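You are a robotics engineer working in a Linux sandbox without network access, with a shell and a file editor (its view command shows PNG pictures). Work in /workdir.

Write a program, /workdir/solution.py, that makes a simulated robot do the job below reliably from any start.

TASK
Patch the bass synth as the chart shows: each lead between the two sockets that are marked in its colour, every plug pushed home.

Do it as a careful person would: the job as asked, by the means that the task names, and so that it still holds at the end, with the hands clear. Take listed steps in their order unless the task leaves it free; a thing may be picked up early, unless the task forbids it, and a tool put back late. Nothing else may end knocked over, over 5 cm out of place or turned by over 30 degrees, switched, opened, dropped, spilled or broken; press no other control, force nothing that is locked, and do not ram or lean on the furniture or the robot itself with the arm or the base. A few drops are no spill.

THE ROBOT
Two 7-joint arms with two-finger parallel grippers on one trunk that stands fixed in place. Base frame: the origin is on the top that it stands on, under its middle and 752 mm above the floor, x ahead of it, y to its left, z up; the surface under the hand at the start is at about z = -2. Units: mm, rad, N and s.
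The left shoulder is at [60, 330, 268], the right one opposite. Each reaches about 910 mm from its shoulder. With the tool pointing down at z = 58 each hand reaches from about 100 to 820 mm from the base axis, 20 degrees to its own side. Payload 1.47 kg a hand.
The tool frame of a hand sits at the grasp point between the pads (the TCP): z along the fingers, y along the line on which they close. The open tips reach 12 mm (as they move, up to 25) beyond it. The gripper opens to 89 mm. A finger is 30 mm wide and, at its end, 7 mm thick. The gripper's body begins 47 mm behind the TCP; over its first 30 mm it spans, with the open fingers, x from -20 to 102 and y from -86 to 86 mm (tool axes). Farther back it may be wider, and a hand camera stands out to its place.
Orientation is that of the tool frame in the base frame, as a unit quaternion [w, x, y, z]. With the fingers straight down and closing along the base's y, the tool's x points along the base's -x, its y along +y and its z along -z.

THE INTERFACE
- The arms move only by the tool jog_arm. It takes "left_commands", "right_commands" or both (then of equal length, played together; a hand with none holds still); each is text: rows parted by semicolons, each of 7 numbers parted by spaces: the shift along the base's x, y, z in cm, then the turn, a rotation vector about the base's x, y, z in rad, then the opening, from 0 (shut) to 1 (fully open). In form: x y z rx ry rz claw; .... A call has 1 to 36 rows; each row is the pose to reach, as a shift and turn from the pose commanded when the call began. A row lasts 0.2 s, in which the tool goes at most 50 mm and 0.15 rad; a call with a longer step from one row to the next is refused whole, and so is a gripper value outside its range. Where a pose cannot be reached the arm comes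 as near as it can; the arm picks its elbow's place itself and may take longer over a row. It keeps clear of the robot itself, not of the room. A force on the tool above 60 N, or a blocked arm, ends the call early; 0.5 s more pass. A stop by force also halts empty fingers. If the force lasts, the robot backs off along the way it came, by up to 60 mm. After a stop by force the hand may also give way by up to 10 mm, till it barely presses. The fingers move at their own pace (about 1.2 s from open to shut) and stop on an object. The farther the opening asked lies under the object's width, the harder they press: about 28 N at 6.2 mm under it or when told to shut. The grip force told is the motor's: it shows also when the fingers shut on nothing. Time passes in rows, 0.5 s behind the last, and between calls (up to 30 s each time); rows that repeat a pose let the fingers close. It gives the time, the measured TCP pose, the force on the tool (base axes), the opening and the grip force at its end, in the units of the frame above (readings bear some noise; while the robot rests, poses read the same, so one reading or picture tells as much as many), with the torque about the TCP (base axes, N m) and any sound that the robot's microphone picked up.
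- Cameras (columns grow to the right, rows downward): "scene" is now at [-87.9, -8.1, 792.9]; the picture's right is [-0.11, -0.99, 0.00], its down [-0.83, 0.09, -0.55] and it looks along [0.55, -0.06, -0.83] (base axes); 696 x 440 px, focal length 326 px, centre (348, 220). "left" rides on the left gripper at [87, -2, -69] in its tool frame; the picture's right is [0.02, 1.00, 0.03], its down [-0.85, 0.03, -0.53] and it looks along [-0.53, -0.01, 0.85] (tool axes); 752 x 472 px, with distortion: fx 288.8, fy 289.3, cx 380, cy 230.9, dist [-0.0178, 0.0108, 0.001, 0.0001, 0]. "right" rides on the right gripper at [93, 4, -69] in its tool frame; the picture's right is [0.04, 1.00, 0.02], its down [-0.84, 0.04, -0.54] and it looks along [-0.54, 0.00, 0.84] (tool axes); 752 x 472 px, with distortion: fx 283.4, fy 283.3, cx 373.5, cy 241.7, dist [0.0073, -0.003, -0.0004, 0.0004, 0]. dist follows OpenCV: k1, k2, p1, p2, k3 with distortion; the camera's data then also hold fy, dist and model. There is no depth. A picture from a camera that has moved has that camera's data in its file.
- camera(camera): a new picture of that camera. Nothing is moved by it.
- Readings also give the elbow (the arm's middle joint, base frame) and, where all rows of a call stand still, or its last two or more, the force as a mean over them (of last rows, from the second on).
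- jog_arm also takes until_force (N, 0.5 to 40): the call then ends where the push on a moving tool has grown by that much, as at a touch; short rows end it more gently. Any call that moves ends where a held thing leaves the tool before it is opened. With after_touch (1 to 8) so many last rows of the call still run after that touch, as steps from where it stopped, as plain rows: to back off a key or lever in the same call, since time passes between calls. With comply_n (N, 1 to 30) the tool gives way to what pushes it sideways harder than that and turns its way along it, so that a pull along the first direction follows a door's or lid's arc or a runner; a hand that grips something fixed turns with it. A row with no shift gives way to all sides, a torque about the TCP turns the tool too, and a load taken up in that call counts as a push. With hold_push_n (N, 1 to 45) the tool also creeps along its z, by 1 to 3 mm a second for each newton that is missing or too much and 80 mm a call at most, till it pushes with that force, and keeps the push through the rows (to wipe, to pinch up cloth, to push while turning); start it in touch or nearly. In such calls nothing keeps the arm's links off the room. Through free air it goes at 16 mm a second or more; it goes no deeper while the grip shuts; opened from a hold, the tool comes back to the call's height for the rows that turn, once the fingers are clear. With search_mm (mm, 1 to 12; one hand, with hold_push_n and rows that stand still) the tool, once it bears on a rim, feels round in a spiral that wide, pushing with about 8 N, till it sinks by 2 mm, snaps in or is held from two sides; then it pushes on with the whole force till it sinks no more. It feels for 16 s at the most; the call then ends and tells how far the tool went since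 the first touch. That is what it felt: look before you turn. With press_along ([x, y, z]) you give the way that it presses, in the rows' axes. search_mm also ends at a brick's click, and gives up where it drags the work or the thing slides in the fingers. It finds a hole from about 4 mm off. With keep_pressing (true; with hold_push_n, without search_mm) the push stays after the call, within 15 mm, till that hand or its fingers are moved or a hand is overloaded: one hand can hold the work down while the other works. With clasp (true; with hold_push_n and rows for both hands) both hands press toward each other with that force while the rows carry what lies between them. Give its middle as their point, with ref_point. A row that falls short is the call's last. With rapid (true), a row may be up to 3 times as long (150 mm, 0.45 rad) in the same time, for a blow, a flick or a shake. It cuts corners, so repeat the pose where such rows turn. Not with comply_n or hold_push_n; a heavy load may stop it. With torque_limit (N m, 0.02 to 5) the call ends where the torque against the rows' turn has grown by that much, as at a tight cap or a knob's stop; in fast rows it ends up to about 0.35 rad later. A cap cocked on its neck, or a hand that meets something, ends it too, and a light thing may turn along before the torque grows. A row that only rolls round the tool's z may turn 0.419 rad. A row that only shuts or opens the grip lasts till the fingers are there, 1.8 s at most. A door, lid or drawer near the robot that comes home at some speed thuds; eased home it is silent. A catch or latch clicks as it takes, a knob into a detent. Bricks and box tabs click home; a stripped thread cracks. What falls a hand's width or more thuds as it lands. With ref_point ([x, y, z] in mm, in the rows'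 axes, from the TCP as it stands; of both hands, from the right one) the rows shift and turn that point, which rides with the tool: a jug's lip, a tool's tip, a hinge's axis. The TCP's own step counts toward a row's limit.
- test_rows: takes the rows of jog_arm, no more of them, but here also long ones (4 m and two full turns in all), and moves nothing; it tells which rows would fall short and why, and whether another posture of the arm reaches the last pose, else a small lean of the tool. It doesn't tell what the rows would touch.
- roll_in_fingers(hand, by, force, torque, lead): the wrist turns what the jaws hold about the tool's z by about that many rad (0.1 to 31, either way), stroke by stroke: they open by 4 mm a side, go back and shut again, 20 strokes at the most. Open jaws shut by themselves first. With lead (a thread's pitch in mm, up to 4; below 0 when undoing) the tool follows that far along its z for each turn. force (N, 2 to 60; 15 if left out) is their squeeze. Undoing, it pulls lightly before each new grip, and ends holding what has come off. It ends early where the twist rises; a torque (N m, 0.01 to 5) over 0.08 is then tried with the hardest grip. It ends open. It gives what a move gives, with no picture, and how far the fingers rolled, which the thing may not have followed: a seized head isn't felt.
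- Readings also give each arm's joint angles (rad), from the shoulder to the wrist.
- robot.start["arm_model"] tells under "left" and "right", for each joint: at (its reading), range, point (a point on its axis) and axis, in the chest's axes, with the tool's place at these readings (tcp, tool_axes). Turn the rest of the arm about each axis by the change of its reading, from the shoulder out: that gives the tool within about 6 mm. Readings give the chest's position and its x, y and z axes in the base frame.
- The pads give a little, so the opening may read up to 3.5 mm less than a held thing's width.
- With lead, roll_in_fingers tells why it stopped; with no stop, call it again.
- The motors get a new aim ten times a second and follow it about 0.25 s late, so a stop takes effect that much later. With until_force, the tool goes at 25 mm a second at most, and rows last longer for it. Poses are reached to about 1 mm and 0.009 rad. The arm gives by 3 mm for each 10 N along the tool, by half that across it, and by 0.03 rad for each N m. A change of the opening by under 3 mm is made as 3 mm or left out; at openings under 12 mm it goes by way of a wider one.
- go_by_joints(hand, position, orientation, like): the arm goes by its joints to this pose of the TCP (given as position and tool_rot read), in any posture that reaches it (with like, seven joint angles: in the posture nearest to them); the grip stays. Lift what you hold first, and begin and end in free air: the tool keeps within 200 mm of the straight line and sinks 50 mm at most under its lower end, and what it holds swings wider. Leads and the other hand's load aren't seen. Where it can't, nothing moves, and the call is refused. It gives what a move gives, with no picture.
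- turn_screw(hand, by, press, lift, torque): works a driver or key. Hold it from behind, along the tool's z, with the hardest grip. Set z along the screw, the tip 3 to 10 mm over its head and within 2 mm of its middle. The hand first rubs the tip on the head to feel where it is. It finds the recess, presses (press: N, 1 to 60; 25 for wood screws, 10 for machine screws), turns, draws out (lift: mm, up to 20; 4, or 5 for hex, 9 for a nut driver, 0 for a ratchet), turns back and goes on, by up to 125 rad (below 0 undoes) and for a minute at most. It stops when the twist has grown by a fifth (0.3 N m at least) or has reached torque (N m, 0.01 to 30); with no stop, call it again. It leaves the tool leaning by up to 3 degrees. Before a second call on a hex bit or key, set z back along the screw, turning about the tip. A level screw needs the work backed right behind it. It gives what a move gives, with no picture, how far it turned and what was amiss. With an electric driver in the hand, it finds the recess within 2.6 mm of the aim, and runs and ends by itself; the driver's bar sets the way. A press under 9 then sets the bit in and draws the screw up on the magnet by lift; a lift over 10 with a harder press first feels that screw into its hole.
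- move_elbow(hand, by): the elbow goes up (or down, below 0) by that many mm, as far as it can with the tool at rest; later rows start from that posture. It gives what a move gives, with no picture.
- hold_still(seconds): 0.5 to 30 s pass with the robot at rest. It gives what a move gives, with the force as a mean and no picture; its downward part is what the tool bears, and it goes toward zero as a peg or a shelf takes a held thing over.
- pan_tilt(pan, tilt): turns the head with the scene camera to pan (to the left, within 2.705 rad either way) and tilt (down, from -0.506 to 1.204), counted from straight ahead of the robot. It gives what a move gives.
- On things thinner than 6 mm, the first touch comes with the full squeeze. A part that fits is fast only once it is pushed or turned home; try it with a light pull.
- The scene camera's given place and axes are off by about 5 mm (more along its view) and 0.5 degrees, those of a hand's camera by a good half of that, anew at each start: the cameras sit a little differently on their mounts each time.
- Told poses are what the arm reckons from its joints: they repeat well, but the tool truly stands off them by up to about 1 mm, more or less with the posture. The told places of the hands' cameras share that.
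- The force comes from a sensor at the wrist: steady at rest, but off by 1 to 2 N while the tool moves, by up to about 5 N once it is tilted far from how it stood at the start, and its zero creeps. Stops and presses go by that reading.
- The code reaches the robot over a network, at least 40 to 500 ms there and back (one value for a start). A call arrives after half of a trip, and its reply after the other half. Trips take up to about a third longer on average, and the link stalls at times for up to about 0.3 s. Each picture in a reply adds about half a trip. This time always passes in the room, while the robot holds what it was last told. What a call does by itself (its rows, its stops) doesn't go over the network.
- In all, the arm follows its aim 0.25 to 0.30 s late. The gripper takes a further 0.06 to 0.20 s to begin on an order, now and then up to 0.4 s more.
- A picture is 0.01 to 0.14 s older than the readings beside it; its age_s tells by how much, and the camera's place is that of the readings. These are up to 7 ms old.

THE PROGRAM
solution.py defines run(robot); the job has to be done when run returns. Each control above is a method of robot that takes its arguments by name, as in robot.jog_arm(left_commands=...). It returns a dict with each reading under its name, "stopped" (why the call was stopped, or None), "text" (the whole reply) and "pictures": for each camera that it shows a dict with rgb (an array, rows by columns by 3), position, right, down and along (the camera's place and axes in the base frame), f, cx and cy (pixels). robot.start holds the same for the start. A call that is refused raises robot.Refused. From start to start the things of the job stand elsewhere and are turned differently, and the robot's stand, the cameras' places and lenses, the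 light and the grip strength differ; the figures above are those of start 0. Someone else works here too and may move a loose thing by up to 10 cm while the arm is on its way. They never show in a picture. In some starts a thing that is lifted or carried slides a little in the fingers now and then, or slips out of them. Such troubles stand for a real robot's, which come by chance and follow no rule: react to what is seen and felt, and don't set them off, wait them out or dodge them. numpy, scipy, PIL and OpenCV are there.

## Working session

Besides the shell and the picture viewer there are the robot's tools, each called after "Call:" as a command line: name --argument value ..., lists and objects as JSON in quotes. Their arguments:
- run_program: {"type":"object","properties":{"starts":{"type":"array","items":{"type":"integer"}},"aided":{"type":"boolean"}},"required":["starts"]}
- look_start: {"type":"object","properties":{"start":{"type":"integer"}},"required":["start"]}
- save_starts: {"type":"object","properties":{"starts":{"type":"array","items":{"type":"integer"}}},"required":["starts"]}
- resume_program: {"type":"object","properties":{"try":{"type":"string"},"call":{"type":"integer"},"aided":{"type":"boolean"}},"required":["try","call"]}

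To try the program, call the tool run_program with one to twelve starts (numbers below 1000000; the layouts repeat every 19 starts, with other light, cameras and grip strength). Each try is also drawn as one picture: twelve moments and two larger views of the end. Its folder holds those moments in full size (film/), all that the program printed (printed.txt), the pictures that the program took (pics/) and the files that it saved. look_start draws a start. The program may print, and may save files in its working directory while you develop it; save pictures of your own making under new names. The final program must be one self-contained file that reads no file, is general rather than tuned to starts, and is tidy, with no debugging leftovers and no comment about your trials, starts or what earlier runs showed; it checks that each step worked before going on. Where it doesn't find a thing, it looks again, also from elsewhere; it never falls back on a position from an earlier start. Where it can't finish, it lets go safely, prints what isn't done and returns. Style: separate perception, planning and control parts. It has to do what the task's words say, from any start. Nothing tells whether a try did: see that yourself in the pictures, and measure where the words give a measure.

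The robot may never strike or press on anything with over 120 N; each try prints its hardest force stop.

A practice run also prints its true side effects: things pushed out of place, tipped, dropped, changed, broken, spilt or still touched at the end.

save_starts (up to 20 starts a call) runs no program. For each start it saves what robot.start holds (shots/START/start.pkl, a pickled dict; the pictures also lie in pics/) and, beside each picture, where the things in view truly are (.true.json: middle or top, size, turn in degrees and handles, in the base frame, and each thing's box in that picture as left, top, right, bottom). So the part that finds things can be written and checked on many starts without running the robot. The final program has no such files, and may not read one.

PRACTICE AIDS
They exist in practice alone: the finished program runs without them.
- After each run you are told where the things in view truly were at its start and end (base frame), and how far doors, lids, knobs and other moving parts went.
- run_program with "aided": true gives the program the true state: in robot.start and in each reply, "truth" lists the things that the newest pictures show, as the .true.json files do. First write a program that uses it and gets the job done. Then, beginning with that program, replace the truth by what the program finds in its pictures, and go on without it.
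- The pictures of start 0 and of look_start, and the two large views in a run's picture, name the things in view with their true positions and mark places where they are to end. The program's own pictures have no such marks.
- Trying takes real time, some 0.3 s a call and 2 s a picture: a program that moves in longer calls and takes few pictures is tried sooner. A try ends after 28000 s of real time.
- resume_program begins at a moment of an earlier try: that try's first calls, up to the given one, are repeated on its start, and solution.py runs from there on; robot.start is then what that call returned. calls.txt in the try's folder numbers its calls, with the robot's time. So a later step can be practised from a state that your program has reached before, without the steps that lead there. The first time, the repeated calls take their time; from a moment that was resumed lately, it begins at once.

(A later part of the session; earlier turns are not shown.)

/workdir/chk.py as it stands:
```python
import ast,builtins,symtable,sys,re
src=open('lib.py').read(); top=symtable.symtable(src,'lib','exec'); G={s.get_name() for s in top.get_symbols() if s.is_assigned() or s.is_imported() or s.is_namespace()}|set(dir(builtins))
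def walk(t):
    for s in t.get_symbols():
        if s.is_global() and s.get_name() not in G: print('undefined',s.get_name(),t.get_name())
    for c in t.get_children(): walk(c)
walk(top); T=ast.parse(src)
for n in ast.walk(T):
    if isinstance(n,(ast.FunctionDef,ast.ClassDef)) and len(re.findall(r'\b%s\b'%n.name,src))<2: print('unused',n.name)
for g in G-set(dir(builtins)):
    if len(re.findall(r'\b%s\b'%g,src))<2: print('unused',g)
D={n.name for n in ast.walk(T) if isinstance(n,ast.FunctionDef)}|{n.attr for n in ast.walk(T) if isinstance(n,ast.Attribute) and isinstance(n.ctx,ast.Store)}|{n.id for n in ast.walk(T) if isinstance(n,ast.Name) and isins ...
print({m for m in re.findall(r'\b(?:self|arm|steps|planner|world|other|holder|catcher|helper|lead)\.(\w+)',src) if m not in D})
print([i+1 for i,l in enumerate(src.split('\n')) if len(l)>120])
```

Call:
run_program --starts '[5016,5018,5020,5022,5023,5026,5029,5032,5033,5034]'

```text
start 5016: the program ran to its end; ended at 1748 s after 841 calls; force stops 0; side effects: none; picture: runs/037_start5016/film.png
truly, at the start (base frame, mm): red patch lead middle [561.0, -459.0, 4.0]; red jack plug middle [467.0, -547.0, 5.0], turned -56.0 degrees; red jack plug middle [444.0, -513.0, 5.0], turned -56.0 degrees; yellow patch lead middle [577.0, -353.0, 3.0]; yellow jack plug middle [455.0, -305.0, 5.0], turned -126.0 degrees; yellow jack plug middle [480.0, -271.0, 5.0], turned -127.0 degrees; green patch lead middle [522.0, -392.0, 2.0]; green jack plug middle [396.0, -422.0, 5.0], turned -88.0 degrees; green jack plug middle [394.0, -382.0, 5.0], turned -87.0 degrees; blue patch lead middle [364.0, 285.0, 1.0]; blue jack plug middle [399.0, 161.0, 5.0], turned 4.0 degrees; blue jack plug middle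 [357.0, 158.0, 5.0], turned 2.0 degrees; orange patch lead middle [444.0, 286.0, 1.0]; orange jack plug middle [473.0, 160.0, 5.0], turned 1.0 degrees; orange jack plug middle [431.0, 159.0, 5.0], turned -1.0 degrees; purple patch lead middle [578.0, 285.0, 1.0]
truly, at the end (base frame, mm): red patch lead middle [521.0, -146.0, 176.0]; red jack plug middle [499.0, -66.0, 65.0], turned -30.0 degrees; red jack plug middle [496.0, -185.0, 65.0], turned 25.0 degrees; yellow patch lead middle [600.0, -136.0, 174.0]; yellow jack plug middle [553.0, -187.0, 65.0], turned 37.0 degrees; yellow jack plug middle [556.0, -108.0, 65.0], turned -56.0 degrees; green patch lead middle [495.0, -36.0, 83.0]; green jack plug middle [559.0, -28.0, 65.0], turned -49.0 degrees; green jack plug middle [498.0, -106.0, 65.0], turned 11.0 degrees; blue patch lead middle [546.0, 39.0, 190.0]; blue jack plug middle [502.0, 14.0, 65.0], turned -45.0 degrees; blue jack plug middle [561.0, 51.0, 65.0], turned -92.0 degrees; orange patch lead middle [549.0, -6.0, 189.0]; orange jack plug middle [501.0, -26.0, 65.0], turned -47.0 degrees; orange jack plug middle [560.0, 12.0, 65.0], turned -83.0 degrees; purple patch lead middle [545.0, -87.0, 129.0]
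All leads are patched.

start 5018: the program ran to its end; ended at 1596 s after 821 calls; force stops 0; side effects: none; picture: runs/037_start5018/film.png
truly, at the start (base frame, mm): red patch lead middle [632.0, -335.0, -2.0]; red jack plug middle [507.0, -357.0, 2.0], turned -92.0 degrees; red jack plug middle [508.0, -315.0, 2.0], turned -93.0 degrees; yellow patch lead middle [579.0, -130.0, 6.0]; yellow jack plug middle [463.0, -183.0, 2.0], turned -76.0 degrees; yellow jack plug middle [454.0, -145.0, 2.0], turned -76.0 degrees; green patch lead middle [547.0, -247.0, -2.0]; green jack plug middle [425.0, -286.0, 2.0], turned -84.0 degrees; green jack plug middle [421.0, -244.0, 2.0], turned -86.0 degrees; blue patch lead middle [355.0, 400.0, -2.0]; blue jack plug middle [379.0, 275.0, 2.0], turned -1.0 degrees; blue jack plug middle [337.0, 275.0, 2.0], turned -3.0 degrees; orange patch lead middle [428.0, 443.0, -2.0]; orange jack plug middle [451.0, 318.0, 2.0], turned -2.0 degrees; orange jack plug middle [409.0, 319.0, 2.0], turned -3.0 degrees; purple patch lead middle [596.0, 445.0, -2.0]
truly, at the end (base frame, mm): red patch lead middle [595.0, 12.0, 169.0]; red jack plug middle [559.0, -56.0, 58.0], turned 38.0 degrees; red jack plug middle [551.0, 57.0, 58.0], turned -42.0 degrees; yellow patch lead middle [658.0, -2.0, 165.0]; yellow jack plug middle [613.0, -52.0, 58.0], turned 27.0 degrees; yellow jack plug middle [608.0, 23.0, 58.0], turned -40.0 degrees; green patch lead middle [629.0, 47.0, 160.0]; green jack plug middle [554.0, 19.0, 58.0], turned 36.0 degrees; green jack plug middle [603.0, 98.0, 58.0], turned -65.0 degrees; blue patch lead middle [592.0, 155.0, 180.0]; blue jack plug middle [546.0, 132.0, 58.0], turned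 -40.0 degrees; blue jack plug middle [598.0, 173.0, 58.0], turned -81.0 degrees; orange patch lead middle [594.0, 118.0, 180.0]; orange jack plug middle [549.0, 94.0, 58.0], turned -41.0 degrees; orange jack plug middle [601.0, 135.0, 58.0], turned -79.0 degrees; purple patch lead middle [605.0, 39.0, 124.0]
All leads are patched.

start 5020: the program ran to its end; ended at 1598 s after 745 calls; force stops 0; side effects: none; picture: runs/037_start5020/film.png
truly, at the start (base frame, mm): red patch lead middle [549.0, -273.0, -4.0]; red jack plug middle [435.0, -338.0, 0.0], turned -72.0 degrees; red jack plug middle [421.0, -297.0, 0.0], turned -74.0 degrees; yellow patch lead middle [539.0, -126.0, -4.0]; yellow jack plug middle [410.0, -143.0, 0.0], turned -94.0 degrees; yellow jack plug middle [412.0, -100.0, 0.0], turned -96.0 degrees; green patch lead middle [592.0, -179.0, -1.0]; green jack plug middle [468.0, -223.0, 0.0], turned -82.0 degrees; green jack plug middle [463.0, -183.0, 0.0], turned -83.0 degrees; blue patch lead middle [390.0, 464.0, -4.0]; blue jack plug middle [393.0, 333.0, 0.0], turned -10.0 degrees; blue jack plug middle [351.0, 340.0, 0.0], turned -12.0 degrees; orange patch lead middle [446.0, 495.0, -2.0]; orange jack plug middle [473.0, 367.0, 0.0], turned 0.0 degrees; orange jack plug middle [432.0, 366.0, 0.0], turned 0.0 degrees; purple patch lead middle [522.0, 482.0, -3.0]
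truly, at the end (base frame, mm): red patch lead middle [421.0, 34.0, 97.0]; red jack plug middle [474.0, 90.0, 63.0], turned -45.0 degrees; red jack plug middle [463.0, -35.0, 63.0], turned 6.0 degrees; yellow patch lead middle [583.0, 5.0, 166.0]; yellow jack plug middle [523.0, -41.0, 63.0], turned 20.0 degrees; yellow jack plug middle [531.0, 42.0, 63.0], turned -37.0 degrees; green patch lead middle [557.0, 73.0, 162.0]; green jack plug middle [471.0, 48.0, 63.0], turned 35.0 degrees; green jack plug middle [538.0, 126.0, 63.0], turned -42.0 degrees; blue patch lead middle [497.0, 236.0, 168.0]; blue jack plug middle [546.0, 209.0, 63.0], turned -83.0 degrees; blue jack plug middle [482.0, 173.0, 63.0], turned -35.0 degrees; orange patch lead middle [527.0, 212.0, 99.0]; orange jack plug middle [542.0, 167.0, 63.0], turned -96.0 degrees; orange jack plug middle [478.0, 131.0, 63.0], turned -30.0 degrees; purple patch lead middle [517.0, 63.0, 115.0]
All leads are patched.

start 5022: the program ran to its end; ended at 1511 s after 711 calls; force stops 0; side effects: none; picture: runs/037_start5022/film.png
truly, at the start (base frame, mm): red patch lead middle [469.0, -263.0, -2.0]; red jack plug middle [357.0, -331.0, 1.0], turned -70.0 degrees; red jack plug middle [343.0, -291.0, 1.0], turned -71.0 degrees; yellow patch lead middle [529.0, -124.0, -3.0]; yellow jack plug middle [403.0, -156.0, 1.0], turned -87.0 degrees; yellow jack plug middle [400.0, -114.0, 1.0], turned -89.0 degrees; green patch lead middle [519.0, -184.0, -2.0]; green jack plug middle [398.0, -233.0, 1.0], turned -80.0 degrees; green jack plug middle [391.0, -192.0, 1.0], turned -80.0 degrees; blue patch lead middle [269.0, 518.0, -3.0]; blue jack plug middle [331.0, 403.0, 1.0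], turned 17.0 degrees; blue jack plug middle [291.0, 390.0, 1.0], turned 15.0 degrees; orange patch lead middle [378.0, 492.0, -3.0]; orange jack plug middle [414.0, 366.0, 1.0], turned 5.0 degrees; orange jack plug middle [372.0, 363.0, 1.0], turned 2.0 degrees; purple patch lead middle [510.0, 491.0, -3.0]
truly, at the end (base frame, mm): red patch lead middle [423.0, 54.0, 100.0]; red jack plug middle [447.0, 113.0, 63.0], turned -27.0 degrees; red jack plug middle [490.0, -4.0, 63.0], turned 21.0 degrees; yellow patch lead middle [568.0, 45.0, 178.0]; yellow jack plug middle [517.0, 95.0, 63.0], turned -35.0 degrees; yellow jack plug middle [546.0, 17.0, 63.0], turned 67.0 degrees; green patch lead middle [533.0, 122.0, 160.0]; green jack plug middle [461.0, 74.0, 63.0], turned 44.0 degrees; green jack plug middle [488.0, 173.0, 63.0], turned -53.0 degrees; blue patch lead middle [423.0, 248.0, 182.0]; blue jack plug middle [459.0, 250.0, 63.0], turned -86.0 degrees; blue jack plug middle [417.0, 190.0, 63.0], turned -21.0 degrees; orange patch lead middle [415.0, 229.0, 101.0]; orange jack plug middle [474.0, 211.0, 63.0], turned -76.0 degrees; orange jack plug middle [432.0, 152.0, 63.0], turned -20.0 degrees; purple patch lead middle [499.0, 105.0, 119.0]
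All leads are patched.

start 5023: the program ran to its end; ended at 1528 s after 741 calls; force stops 0; side effects: none; picture: runs/037_start5023/film.png
truly, at the start (base frame, mm): red patch lead middle [447.0, -612.0, 3.0]; red jack plug middle [324.0, -569.0, 7.0], turned -121.0 degrees; red jack plug middle [345.0, -534.0, 7.0], turned -122.0 degrees; yellow patch lead middle [459.0, -415.0, 3.0]; yellow jack plug middle [337.0, -371.0, 7.0], turned -123.0 degrees; yellow jack plug middle [357.0, -335.0, 7.0], turned -123.0 degrees; green patch lead middle [526.0, -461.0, 6.0]; green jack plug middle [409.0, -473.0, 7.0], turned -100.0 degrees; green jack plug middle [390.0, -455.0, 7.0], turned -86.0 degrees; blue patch lead middle [395.0, 244.0, 3.0]; blue jack plug middle [410.0, 115.0, 7.0], turned -5.0 degrees; blue jack plug middle [369.0, 118.0, 7.0], turned -6.0 degrees; orange patch lead middle [463.0, 239.0, 3.0]; orange jack plug middle [478.0, 109.0, 7.0], turned -5.0 degrees; orange jack plug middle [437.0, 112.0, 7.0], turned -6.0 degrees; purple patch lead middle [561.0, 257.0, 3.0]
truly, at the end (base frame, mm): red patch lead middle [470.0, -169.0, 108.0]; red jack plug middle [518.0, -129.0, 69.0], turned -50.0 degrees; red jack plug middle [509.0, -252.0, 69.0], turned 4.0 degrees; yellow patch lead middle [631.0, -211.0, 168.0]; yellow jack plug middle [569.0, -257.0, 69.0], turned 27.0 degrees; yellow jack plug middle [575.0, -174.0, 69.0], turned -35.0 degrees; green patch lead middle [553.0, -179.0, 165.0]; green jack plug middle [581.0, -92.0, 69.0], turned -81.0 degrees; green jack plug middle [515.0, -170.0, 69.0], turned 3.0 degrees; blue patch lead middle [570.0, -22.0, 195.0]; blue jack plug middle [524.0, -46.0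, 69.0], turned -49.0 degrees; blue jack plug middle [587.0, -10.0, 69.0], turned -91.0 degrees; orange patch lead middle [569.0, -66.0, 195.0]; orange jack plug middle [521.0, -88.0, 69.0], turned -48.0 degrees; orange jack plug middle [584.0, -51.0, 69.0], turned -84.0 degrees; purple patch lead middle [561.0, -157.0, 121.0]
All leads are patched.

start 5026: the program ran to its end; ended at 1733 s after 769 calls; force stops 0; side effects: none; picture: runs/037_start5026/film.png
truly, at the start (base frame, mm): red patch lead middle [503.0, -422.0, -5.0]; red jack plug middle [375.0, -448.0, -1.0], turned -90.0 degrees; red jack plug middle [375.0, -406.0, -1.0], turned -92.0 degrees; yellow patch lead middle [555.0, -246.0, -5.0]; yellow jack plug middle [426.0, -268.0, -1.0], turned -92.0 degrees; yellow jack plug middle [427.0, -225.0, -1.0], turned -94.0 degrees; green patch lead middle [541.0, -304.0, -3.0]; green jack plug middle [416.0, -343.0, -1.0], turned -84.0 degrees; green jack plug middle [412.0, -303.0, -1.0], turned -84.0 degrees; blue patch lead middle [340.0, 411.0, -4.0]; blue jack plug middle [330.0, 282.0, -1.0], turned -14.0 degrees; blue jack plug middle [289.0, 292.0, -1.0], turned -17.0 degrees; orange patch lead middle [388.0, 380.0, -3.0]; orange jack plug middle [426.0, 255.0, -1.0], turned 6.0 degrees; orange jack plug middle [385.0, 251.0, -1.0], turned 6.0 degrees; purple patch lead middle [517.0, 382.0, -5.0]
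truly, at the end (base frame, mm): red patch lead middle [474.0, -57.0, 99.0]; red jack plug middle [508.0, -4.0, 61.0], turned -35.0 degrees; red jack plug middle [531.0, -126.0, 61.0], turned 3.0 degrees; yellow patch lead middle [606.0, -91.0, 181.0]; yellow jack plug middle [575.0, -33.0, 61.0], turned -45.0 degrees; yellow jack plug middle [590.0, -115.0, 61.0], turned 47.0 degrees; green patch lead middle [496.0, 24.0, 80.0]; green jack plug middle [560.0, 48.0, 61.0], turned -70.0 degrees; green jack plug middle [516.0, -45.0, 61.0], turned -4.0 degrees; blue patch lead middle [569.0, 113.0, 154.0]; blue jack plug middle [544.0, 129.0, 61.0], turned 128.0 degrees; blue jack plug middle [493.0, 77.0, 61.0], turned 142.0 degrees; orange patch lead middle [561.0, 53.0, 180.0]; orange jack plug middle [501.0, 37.0, 61.0], turned -16.0 degrees; orange jack plug middle [552.0, 88.0, 61.0], turned -74.0 degrees; purple patch lead middle [567.0, -69.0, 186.0]
All leads are patched.

start 5029: the program ran to its end; ended at 1638 s after 806 calls; force stops 0; side effects: none; picture: runs/037_start5029/film.png
truly, at the start (base frame, mm): red patch lead middle [534.0, -420.0, 3.0]; red jack plug middle [424.0, -484.0, 6.0], turned -72.0 degrees; red jack plug middle [411.0, -445.0, 6.0], turned -73.0 degrees; yellow patch lead middle [624.0, -306.0, 4.0]; yellow jack plug middle [494.0, -316.0, 6.0], turned -102.0 degrees; yellow jack plug middle [509.0, -247.0, 6.0], turned -115.0 degrees; green patch lead middle [530.0, -316.0, 4.0]; green jack plug middle [404.0, -333.0, 6.0], turned -92.0 degrees; green jack plug middle [406.0, -293.0, 6.0], turned -92.0 degrees; blue patch lead middle [347.0, 316.0, 3.0]; blue jack plug middle [387.0, 195.0,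 6.0], turned 6.0 degrees; blue jack plug middle [346.0, 191.0, 6.0], turned 5.0 degrees; orange patch lead middle [415.0, 324.0, 3.0]; orange jack plug middle [455.0, 203.0, 6.0], turned 6.0 degrees; orange jack plug middle [414.0, 198.0, 6.0], turned 5.0 degrees; purple patch lead middle [490.0, 336.0, 4.0]
truly, at the end (base frame, mm): red patch lead middle [562.0, -77.0, 171.0]; red jack plug middle [514.0, -11.0, 62.0], turned -29.0 degrees; red jack plug middle [553.0, -116.0, 62.0], turned 30.0 degrees; yellow patch lead middle [623.0, -34.0, 173.0]; yellow jack plug middle [604.0, -96.0, 62.0], turned 55.0 degrees; yellow jack plug middle [577.0, -27.0, 62.0], turned -25.0 degrees; green patch lead middle [575.0, -16.0, 175.0]; green jack plug middle [527.0, -46.0, 62.0], turned 31.0 degrees; green jack plug middle [551.0, 43.0, 62.0], turned -24.0 degrees; blue patch lead middle [517.0, 95.0, 186.0]; blue jack plug middle [488.0, 58.0, 62.0], turned -45.0 degrees; blue jack plug middle [525.0, 112.0, 62.0], turned -73.0 degrees; orange patch lead middle [539.0, 58.0, 184.0]; orange jack plug middle [501.0, 24.0, 62.0], turned -20.0 degrees; orange jack plug middle [538.0, 77.0, 62.0], turned -83.0 degrees; purple patch lead middle [582.0, -39.0, 177.0]
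All leads are patched.

start 5032: the program ran to its end; ended at 1611 s after 766 calls; force stops 0; side effects: none; picture: runs/037_start5032/film.png
truly, at the start (base frame, mm): red patch lead middle [420.0, -547.0, -6.0]; red jack plug middle [295.0, -570.0, -3.0], turned -91.0 degrees; red jack plug middle [295.0, -529.0, -3.0], turned -93.0 degrees; yellow patch lead middle [467.0, -369.0, -6.0]; yellow jack plug middle [343.0, -400.0, -3.0], turned -88.0 degrees; yellow jack plug middle [341.0, -357.0, -3.0], turned -90.0 degrees; green patch lead middle [439.0, -452.0, -6.0]; green jack plug middle [315.0, -485.0, -3.0], turned -87.0 degrees; green jack plug middle [313.0, -443.0, -3.0], turned -89.0 degrees; blue patch lead middle [377.0, 262.0, -6.0]; blue jack plug middle [402.0, 137.0, -3.0], turned 0.0 degrees; blue jack plug middle [361.0, 137.0, -3.0], turned -2.0 degrees; orange patch lead middle [479.0, 218.0, -7.0]; orange jack plug middle [477.0, 90.0, -3.0], turned -13.0 degrees; orange jack plug middle [436.0, 99.0, -3.0], turned -15.0 degrees; purple patch lead middle [548.0, 255.0, -4.0]
truly, at the end (base frame, mm): red patch lead middle [564.0, -215.0, 135.0]; red jack plug middle [494.0, -260.0, 54.0], turned -9.0 degrees; red jack plug middle [504.0, -147.0, 54.0], turned -52.0 degrees; yellow patch lead middle [579.0, -279.0, 132.0]; yellow jack plug middle [556.0, -189.0, 54.0], turned -61.0 degrees; yellow jack plug middle [549.0, -265.0, 54.0], turned 8.0 degrees; green patch lead middle [583.0, -195.0, 124.0]; green jack plug middle [501.0, -184.0, 54.0], turned -15.0 degrees; green jack plug middle [563.0, -114.0, 54.0], turned -78.0 degrees; blue patch lead middle [559.0, -54.0, 177.0]; blue jack plug middle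 [511.0, -71.0, 54.0], turned -49.0 degrees; blue jack plug middle [570.0, -38.0, 54.0], turned -84.0 degrees; orange patch lead middle [553.0, -89.0, 178.0]; orange jack plug middle [508.0, -109.0, 54.0], turned -48.0 degrees; orange jack plug middle [566.0, -76.0, 54.0], turned -89.0 degrees; purple patch lead middle [550.0, -170.0, 98.0]
All leads are patched.

start 5033: the program ran to its end; ended at 1747 s after 771 calls; force stops 0; side effects: none; picture: runs/037_start5033/film.png
truly, at the start (base frame, mm): red patch lead middle [534.0, -458.0, 1.0]; red jack plug middle [404.0, -464.0, 5.0], turned -99.0 degrees; red jack plug middle [410.0, -421.0, 5.0], turned -102.0 degrees; yellow patch lead middle [607.0, -231.0, 1.0]; yellow jack plug middle [481.0, -263.0, 5.0], turned -87.0 degrees; yellow jack plug middle [478.0, -219.0, 5.0], turned -90.0 degrees; green patch lead middle [570.0, -307.0, 2.0]; green jack plug middle [455.0, -370.0, 5.0], turned -73.0 degrees; green jack plug middle [442.0, -329.0, 5.0], turned -75.0 degrees; blue patch lead middle [324.0, 349.0, 1.0]; blue jack plug middle [374.0, 229.0, 5.0], turned 11.0 degrees; blue jack plug middle [331.0, 220.0, 5.0], turned 8.0 degrees; orange patch lead middle [408.0, 356.0, 1.0]; orange jack plug middle [448.0, 232.0, 5.0], turned 6.0 degrees; orange jack plug middle [405.0, 227.0, 5.0], turned 3.0 degrees; purple patch lead middle [560.0, 402.0, 1.0]
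truly, at the end (base frame, mm): red patch lead middle [501.0, -42.0, 104.0]; red jack plug middle [538.0, 10.0, 68.0], turned -38.0 degrees; red jack plug middle [555.0, -114.0, 68.0], turned 8.0 degrees; yellow patch lead middle [646.0, -51.0, 185.0]; yellow jack plug middle [615.0, -105.0, 68.0], turned 31.0 degrees; yellow jack plug middle [603.0, -23.0, 68.0], turned -33.0 degrees; green patch lead middle [590.0, -31.0, 165.0]; green jack plug middle [592.0, 59.0, 68.0], turned -71.0 degrees; green jack plug middle [543.0, -31.0, 68.0], turned 19.0 degrees; blue patch lead middle [567.0, 124.0, 194.0]; blue jack plug middle [526.0, 92.0, 68.0], turned -36.0 degrees; blue jack plug middle [580.0, 142.0, 68.0], turned -86.0 degrees; orange patch lead middle [576.0, 81.0, 194.0]; orange jack plug middle [532.0, 51.0, 68.0], turned -37.0 degrees; orange jack plug middle [586.0, 100.0, 68.0], turned -85.0 degrees; purple patch lead middle [585.0, -9.0, 120.0]
All leads are patched.

start 5034: the program ran to its end; ended at 1534 s after 784 calls; force stops 0; side effects: none; picture: runs/037_start5034/film.png
truly, at the start (base frame, mm): red patch lead middle [491.0, -263.0, 0.0]; red jack plug middle [386.0, -340.0, 2.0], turned -64.0 degrees; red jack plug middle [368.0, -305.0, 2.0], turned -64.0 degrees; yellow patch lead middle [522.0, -152.0, -2.0]; yellow jack plug middle [395.0, -182.0, 2.0], turned -88.0 degrees; yellow jack plug middle [393.0, -139.0, 2.0], turned -91.0 degrees; green patch lead middle [514.0, -221.0, 0.0]; green jack plug middle [387.0, -252.0, 2.0], turned -89.0 degrees; green jack plug middle [386.0, -208.0, 2.0], turned -93.0 degrees; blue patch lead middle [310.0, 501.0, -2.0]; blue jack plug middle [362.0, 381.0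, 2.0], turned 12.0 degrees; blue jack plug middle [322.0, 372.0, 2.0], turned 10.0 degrees; orange patch lead middle [414.0, 472.0, -2.0]; orange jack plug middle [444.0, 345.0, 2.0], turned 2.0 degrees; orange jack plug middle [402.0, 343.0, 2.0], turned -1.0 degrees; purple patch lead middle [572.0, 475.0, -2.0]
truly, at the end (base frame, mm): red patch lead middle [464.0, 44.0, 100.0]; red jack plug middle [489.0, 84.0, 64.0], turned -21.0 degrees; red jack plug middle [505.0, -39.0, 64.0], turned 11.0 degrees; yellow patch lead middle [587.0, -9.0, 182.0]; yellow jack plug middle [554.0, 51.0, 64.0], turned -47.0 degrees; yellow jack plug middle [565.0, -32.0, 64.0], turned 42.0 degrees; green patch lead middle [551.0, 79.0, 183.0]; green jack plug middle [495.0, 43.0, 64.0], turned 30.0 degrees; green jack plug middle [543.0, 133.0, 64.0], turned -53.0 degrees; blue patch lead middle [530.0, 194.0, 188.0]; blue jack plug middle [478.0, 166.0, 64.0], turned -38.0 degrees; blue jack plug middle [532.0, 215.0, 64.0], turned -82.0 degrees; orange patch lead middle [535.0, 153.0, 188.0]; orange jack plug middle [484.0, 125.0, 64.0], turned -38.0 degrees; orange jack plug middle [538.0, 174.0, 64.0], turned -85.0 degrees; purple patch lead middle [551.0, 48.0, 175.0]
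All leads are patched.
```

```bash
cd /workdir && cat t42.py t43.py && python3 t42.py runs/037_* && python3 t43.py runs/037_*; cat runs/037_*/printed.txt
```

```text
"""Check of clean runs from their pictures: re-fit the synth, re-read the chart, measure the gaps in the last pictures."""
import os; os.environ['OMP_NUM_THREADS']=os.environ['OPENBLAS_NUM_THREADS']='1'; os.environ['NOBUILD']='1'
from off import *
def pic(f):
    j=json.load(open(f[:-3]+'json')); j['rgb']=cv2.imread(f)[...,::-1]
    return View(j,f.split('_')[-1][:-4])
ims=[]
for d in sys.argv[1:]:
    fs=sorted((f for f in glob.glob(d+'/pics/*.png') if 'scene' not in f and '/000_' not in f),key=lambda f:int(os.path.basename(f).split('_')[0]))
    first=[pic(f) for f in fs[:12]]; vs=[pic(f) for f in fs[-6:]]
    synth,cal=fit_survey(first[2:],next(filter(None,(find_synth(v,62) for v in first[2:]))))
    for v in vs+first: v.calibrate(cal[v.side])
    chart=read_chart(first[:3]); end,m=PanelPrint(first[2:],synth).locate(vs,synth)
    w=World(synth.origin[2]-62*synth.scale,end,chart); out=[]
    for c in ('purple','yellow'):
        H=Handling(w,None,c)
        for s in chart.patch[c]:
            g=np.array([H.gap_under(v,s,0.75) for v in vs]); out.append(f'{c[0]}{s} {g[np.isfinite(g)].round(1).tolist()} bare{sum(shows_bare(v,end,s) for v in vs)}')
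    print(d[-4:],'moved %.1f'%norm(end.origin-synth.origin),*out)
    v=max(vs,key=lambda v:v.camera.p[0]-0.3*v.camera.p[1]); im=crop(v.rgb,v.pixel(end.origin+25*Z),140,1.4)[70:-70].copy()
    ch=crop(first[0].rgb,first[0].pixel(chart.frame.p),196,1)[130:-120]
    cv2.putText(im,d[-4:],(5,20),0,.7,(255,255,0),2); ims.append(np.vstack([ch,im]))
while len(ims)%5: ims.append(0*ims[0])
cv2.imwrite('v/t.jpg',np.vstack([np.hstack(ims[i:i+5]) for i in range(0,len(ims),5)])[...,::-1])
"""Check of clean runs from their pictures: re-fit the synth, re-read the chart, measure the gaps in the last pictures."""
import os; os.environ['OMP_NUM_THREADS']=os.environ['OPENBLAS_NUM_THREADS']='1'; os.environ['NOBUILD']='1'
from off import *
def pic(f):
    j=json.load(open(f[:-3]+'json')); j['rgb']=cv2.imread(f)[...,::-1]
    return View(j,f.split('_')[-1][:-4])
ims=[]
for d in sys.argv[1:]:
    fs=sorted((f for f in glob.glob(d+'/pics/*.png') if 'scene' not in f and '/000_' not in f),key=lambda f:int(os.path.basename(f).split('_')[0]))
    first=[pic(f) for f in fs[:12]]; vs=[pic(f) for f in fs[-6:]]
    synth,cal=fit_survey(first[2:],next(filter(None,(find_synth(v,62) for v in first[2:]))))
    for v in vs+first: v.calibrate(cal[v.side])
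    chart=read_chart(first[:3]); end,m=PanelPrint(first[2:],synth).locate(vs,synth)
    w=World(synth.origin[2]-62*synth.scale,end,chart); out=[]
    for c in ('purple','yellow'):
        H=Handling(w,None,c)
        for s in chart.patch[c]:
            g=np.array([H.gap_under(v,s,0.75) for v in vs]); out.append(f'{c[0]}{s} {g[np.isfinite(g)].round(1).tolist()} bare{sum(shows_bare(v,end,s) for v in vs)}')
    print(d[-4:],'moved %.1f'%norm(end.origin-synth.origin),*out)
    ims.append(np.hstack([crop(v.rgb,v.pixel(end.socket((1,1))+10*Z),35,4) for v in vs]))
cv2.imwrite('v/t.jpg',np.vstack(ims)[...,::-1])
5016 moved 0.2 p(0, 1) [3.2, 3.4, 3.5, 5.1] bare0 p(1, 1) [] bare0 y(1, 0) [2.5, 2.6] bare0 y(1, 2) [2.6, 4.0, 2.8, 4.4, 5.1] bare0
5018 moved 0.2 p(0, 1) [2.5, 2.3] bare0 p(1, 1) [2.4, 1.5, 2.2] bare0 y(1, 0) [1.7, 2.2, 5.0] bare0 y(1, 2) [1.6, 3.9] bare0
5020 moved 0.5 p(0, 1) [2.2, 4.9] bare0 p(1, 1) [3.6, 4.3] bare0 y(1, 0) [1.5, 4.0] bare0 y(1, 2) [5.5, 3.2, 3.2] bare0
5022 moved 0.0 p(0, 1) [2.9, 3.7] bare0 p(1, 1) [3.2] bare0 y(1, 0) [1.9, 4.1, 3.7] bare0 y(1, 2) [5.7] bare0
5023 moved 0.2 p(0, 1) [1.3, 2.9, 4.3, 5.2] bare0 p(1, 1) [5.3] bare0 y(1, 0) [1.8, 3.5] bare0 y(1, 2) [5.9] bare0
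5026 moved 0.2 p(0, 1) [2.2, 3.2, 4.6] bare0 p(1, 1) [1.7, 1.1, 2.8, 4.1] bare0 y(1, 0) [1.7, 3.1, 3.1] bare0 y(1, 2) [1.4, 2.3, 2.8, 3.8] bare0
5029 moved 0.3 p(0, 1) [2.9, 4.3, 5.2] bare0 p(1, 1) [2.9, 4.0] bare0 y(1, 0) [3.5, 0.5] bare0 y(1, 2) [3.1, 2.7, 2.8] bare0
5032 moved 0.3 p(0, 1) [1.8, 1.8, 3.5, 3.7] bare0 p(1, 1) [4.6] bare0 y(1, 0) [1.1, 3.1] bare0 y(1, 2) [0.4, 2.0, 1.0] bare0
5033 moved 0.2 p(0, 1) [3.0, 2.7, 4.8] bare0 p(1, 1) [3.7] bare0 y(1, 0) [2.2, 2.4, 4.0] bare0 y(1, 2) [2.3, 4.3] bare0
5034 moved 0.5 p(0, 1) [3.4, 3.5] bare0 p(1, 1) [1.7, 2.5, 4.9] bare0 y(1, 0) [2.2, 2.8, 1.6, 4.2, 5.3] bare0 y(1, 2) [0.1, 2.1, 4.1] bare0
5016 moved 0.2 p(0, 1) [3.2, 3.4, 3.5, 5.1] bare0 p(1, 1) [] bare0 y(1, 0) [2.5, 2.6] bare0 y(1, 2) [2.6, 4.0, 2.8, 4.4, 5.1] bare0
5018 moved 0.2 p(0, 1) [2.5, 2.3] bare0 p(1, 1) [2.4, 1.5, 2.2] bare0 y(1, 0) [1.7, 2.2, 5.0] bare0 y(1, 2) [1.6, 3.9] bare0
5020 moved 0.5 p(0, 1) [2.2, 4.9] bare0 p(1, 1) [3.6, 4.3] bare0 y(1, 0) [1.5, 4.0] bare0 y(1, 2) [5.5, 3.2, 3.2] bare0
5022 moved 0.0 p(0, 1) [2.9, 3.7] bare0 p(1, 1) [3.2] bare0 y(1, 0) [1.9, 4.1, 3.7] bare0 y(1, 2) [5.7] bare0
5023 moved 0.2 p(0, 1) [1.3, 2.9, 4.3, 5.2] bare0 p(1, 1) [5.3] bare0 y(1, 0) [1.8, 3.5] bare0 y(1, 2) [5.9] bare0
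5026 moved 0.2 p(0, 1) [2.2, 3.2, 4.6] bare0 p(1, 1) [1.7, 1.1, 2.8, 4.1] bare0 y(1, 0) [1.7, 3.1, 3.1] bare0 y(1, 2) [1.4, 2.3, 2.8, 3.8] bare0
5029 moved 0.3 p(0, 1) [2.9, 4.3, 5.2] bare0 p(1, 1) [2.9, 4.0] bare0 y(1, 0) [3.5, 0.5] bare0 y(1, 2) [3.1, 2.7, 2.8] bare0
5032 moved 0.3 p(0, 1) [1.8, 1.8, 3.5, 3.7] bare0 p(1, 1) [4.6] bare0 y(1, 0) [1.1, 3.1] bare0 y(1, 2) [0.4, 2.0, 1.0] bare0
5033 moved 0.2 p(0, 1) [3.0, 2.7, 4.8] bare0 p(1, 1) [3.7] bare0 y(1, 0) [2.2, 2.4, 4.0] bare0 y(1, 2) [2.3, 4.3] bare0
5034 moved 0.5 p(0, 1) [3.4, 3.5] bare0 p(1, 1) [1.7, 2.5, 4.9] bare0 y(1, 0) [2.2, 2.8, 1.6, 4.2, 5.3] bare0 y(1, 2) [0.1, 2.1, 4.1] bare0
All leads are patched.
All leads are patched.
All leads are patched.
All leads are patched.
All leads are patched.
All leads are patched.
All leads are patched.
All leads are patched.
All leads are patched.
All leads are patched.
```

View /workdir/v/t.jpg

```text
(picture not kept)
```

View /workdir/runs/037_start5016/film.png

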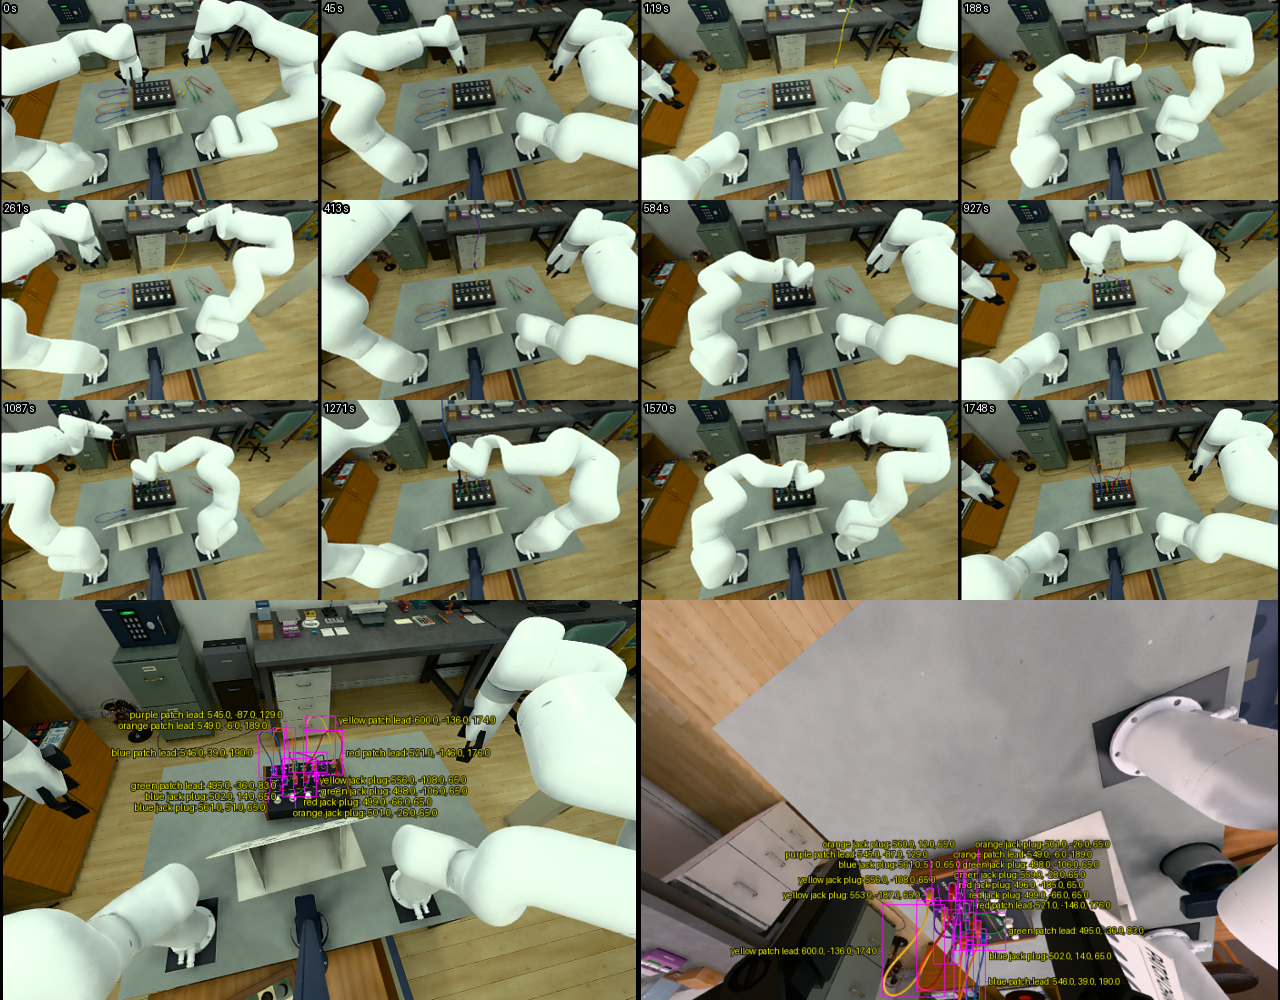

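```bash
cd /workdir && python3 t42.py runs/037_* >/dev/null && cp v/t.jpg v/chart037.jpg; cmp solution.py runs/037_start5016/solution.py && echo same; python3 chk.py; awk 'length>120' solution.py; grep -n "open(\|pickle\|truth\|imread\|imwrite\|np.load\|sleep" solution.py; grep -n "print(" solution.py; grep -n '#' solution.py; grep -n -i "trial\|earlier run\|start [0-9]\|practice\|debug\|todo" solution.py
```

```text
same
set()
[]
1986:                print(f"{self.colour} lead: {setback}")
2131:        print(f"Not patched: {', '.join(missing)}." if missing else "All leads are patched.")
2133:        print(f"The synth is not patched: {setback}.")
27:# Proportions of the synth and its leads at scale 1; the scale is measured.
28:# Panel coordinates start amid the sockets: v toward the front, u along the rows.
54:# ------------------------------------------------------------------ geometry
202:# ---------------------------------------------------------------- perception
636:# Points of a plug's coloured outline from the middle of its barrel: along, across, the edge's taper there, and the
637:# weights for a free plug and for a gripped one, whose sides are mirrored in the pads.
812:# ------------------------------------------------------------------ planning
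1158:# Each of these leaves more room than the one before between the hand's back and the cord of a hanging plug.
1339:# ------------------------------------------------------------------- control
1526:    # Distance, facing (for the left hand; mirrored for the right) and tilt of the views of the panel.
1965:    # Where a lead is looked for, in panel coordinates.
```

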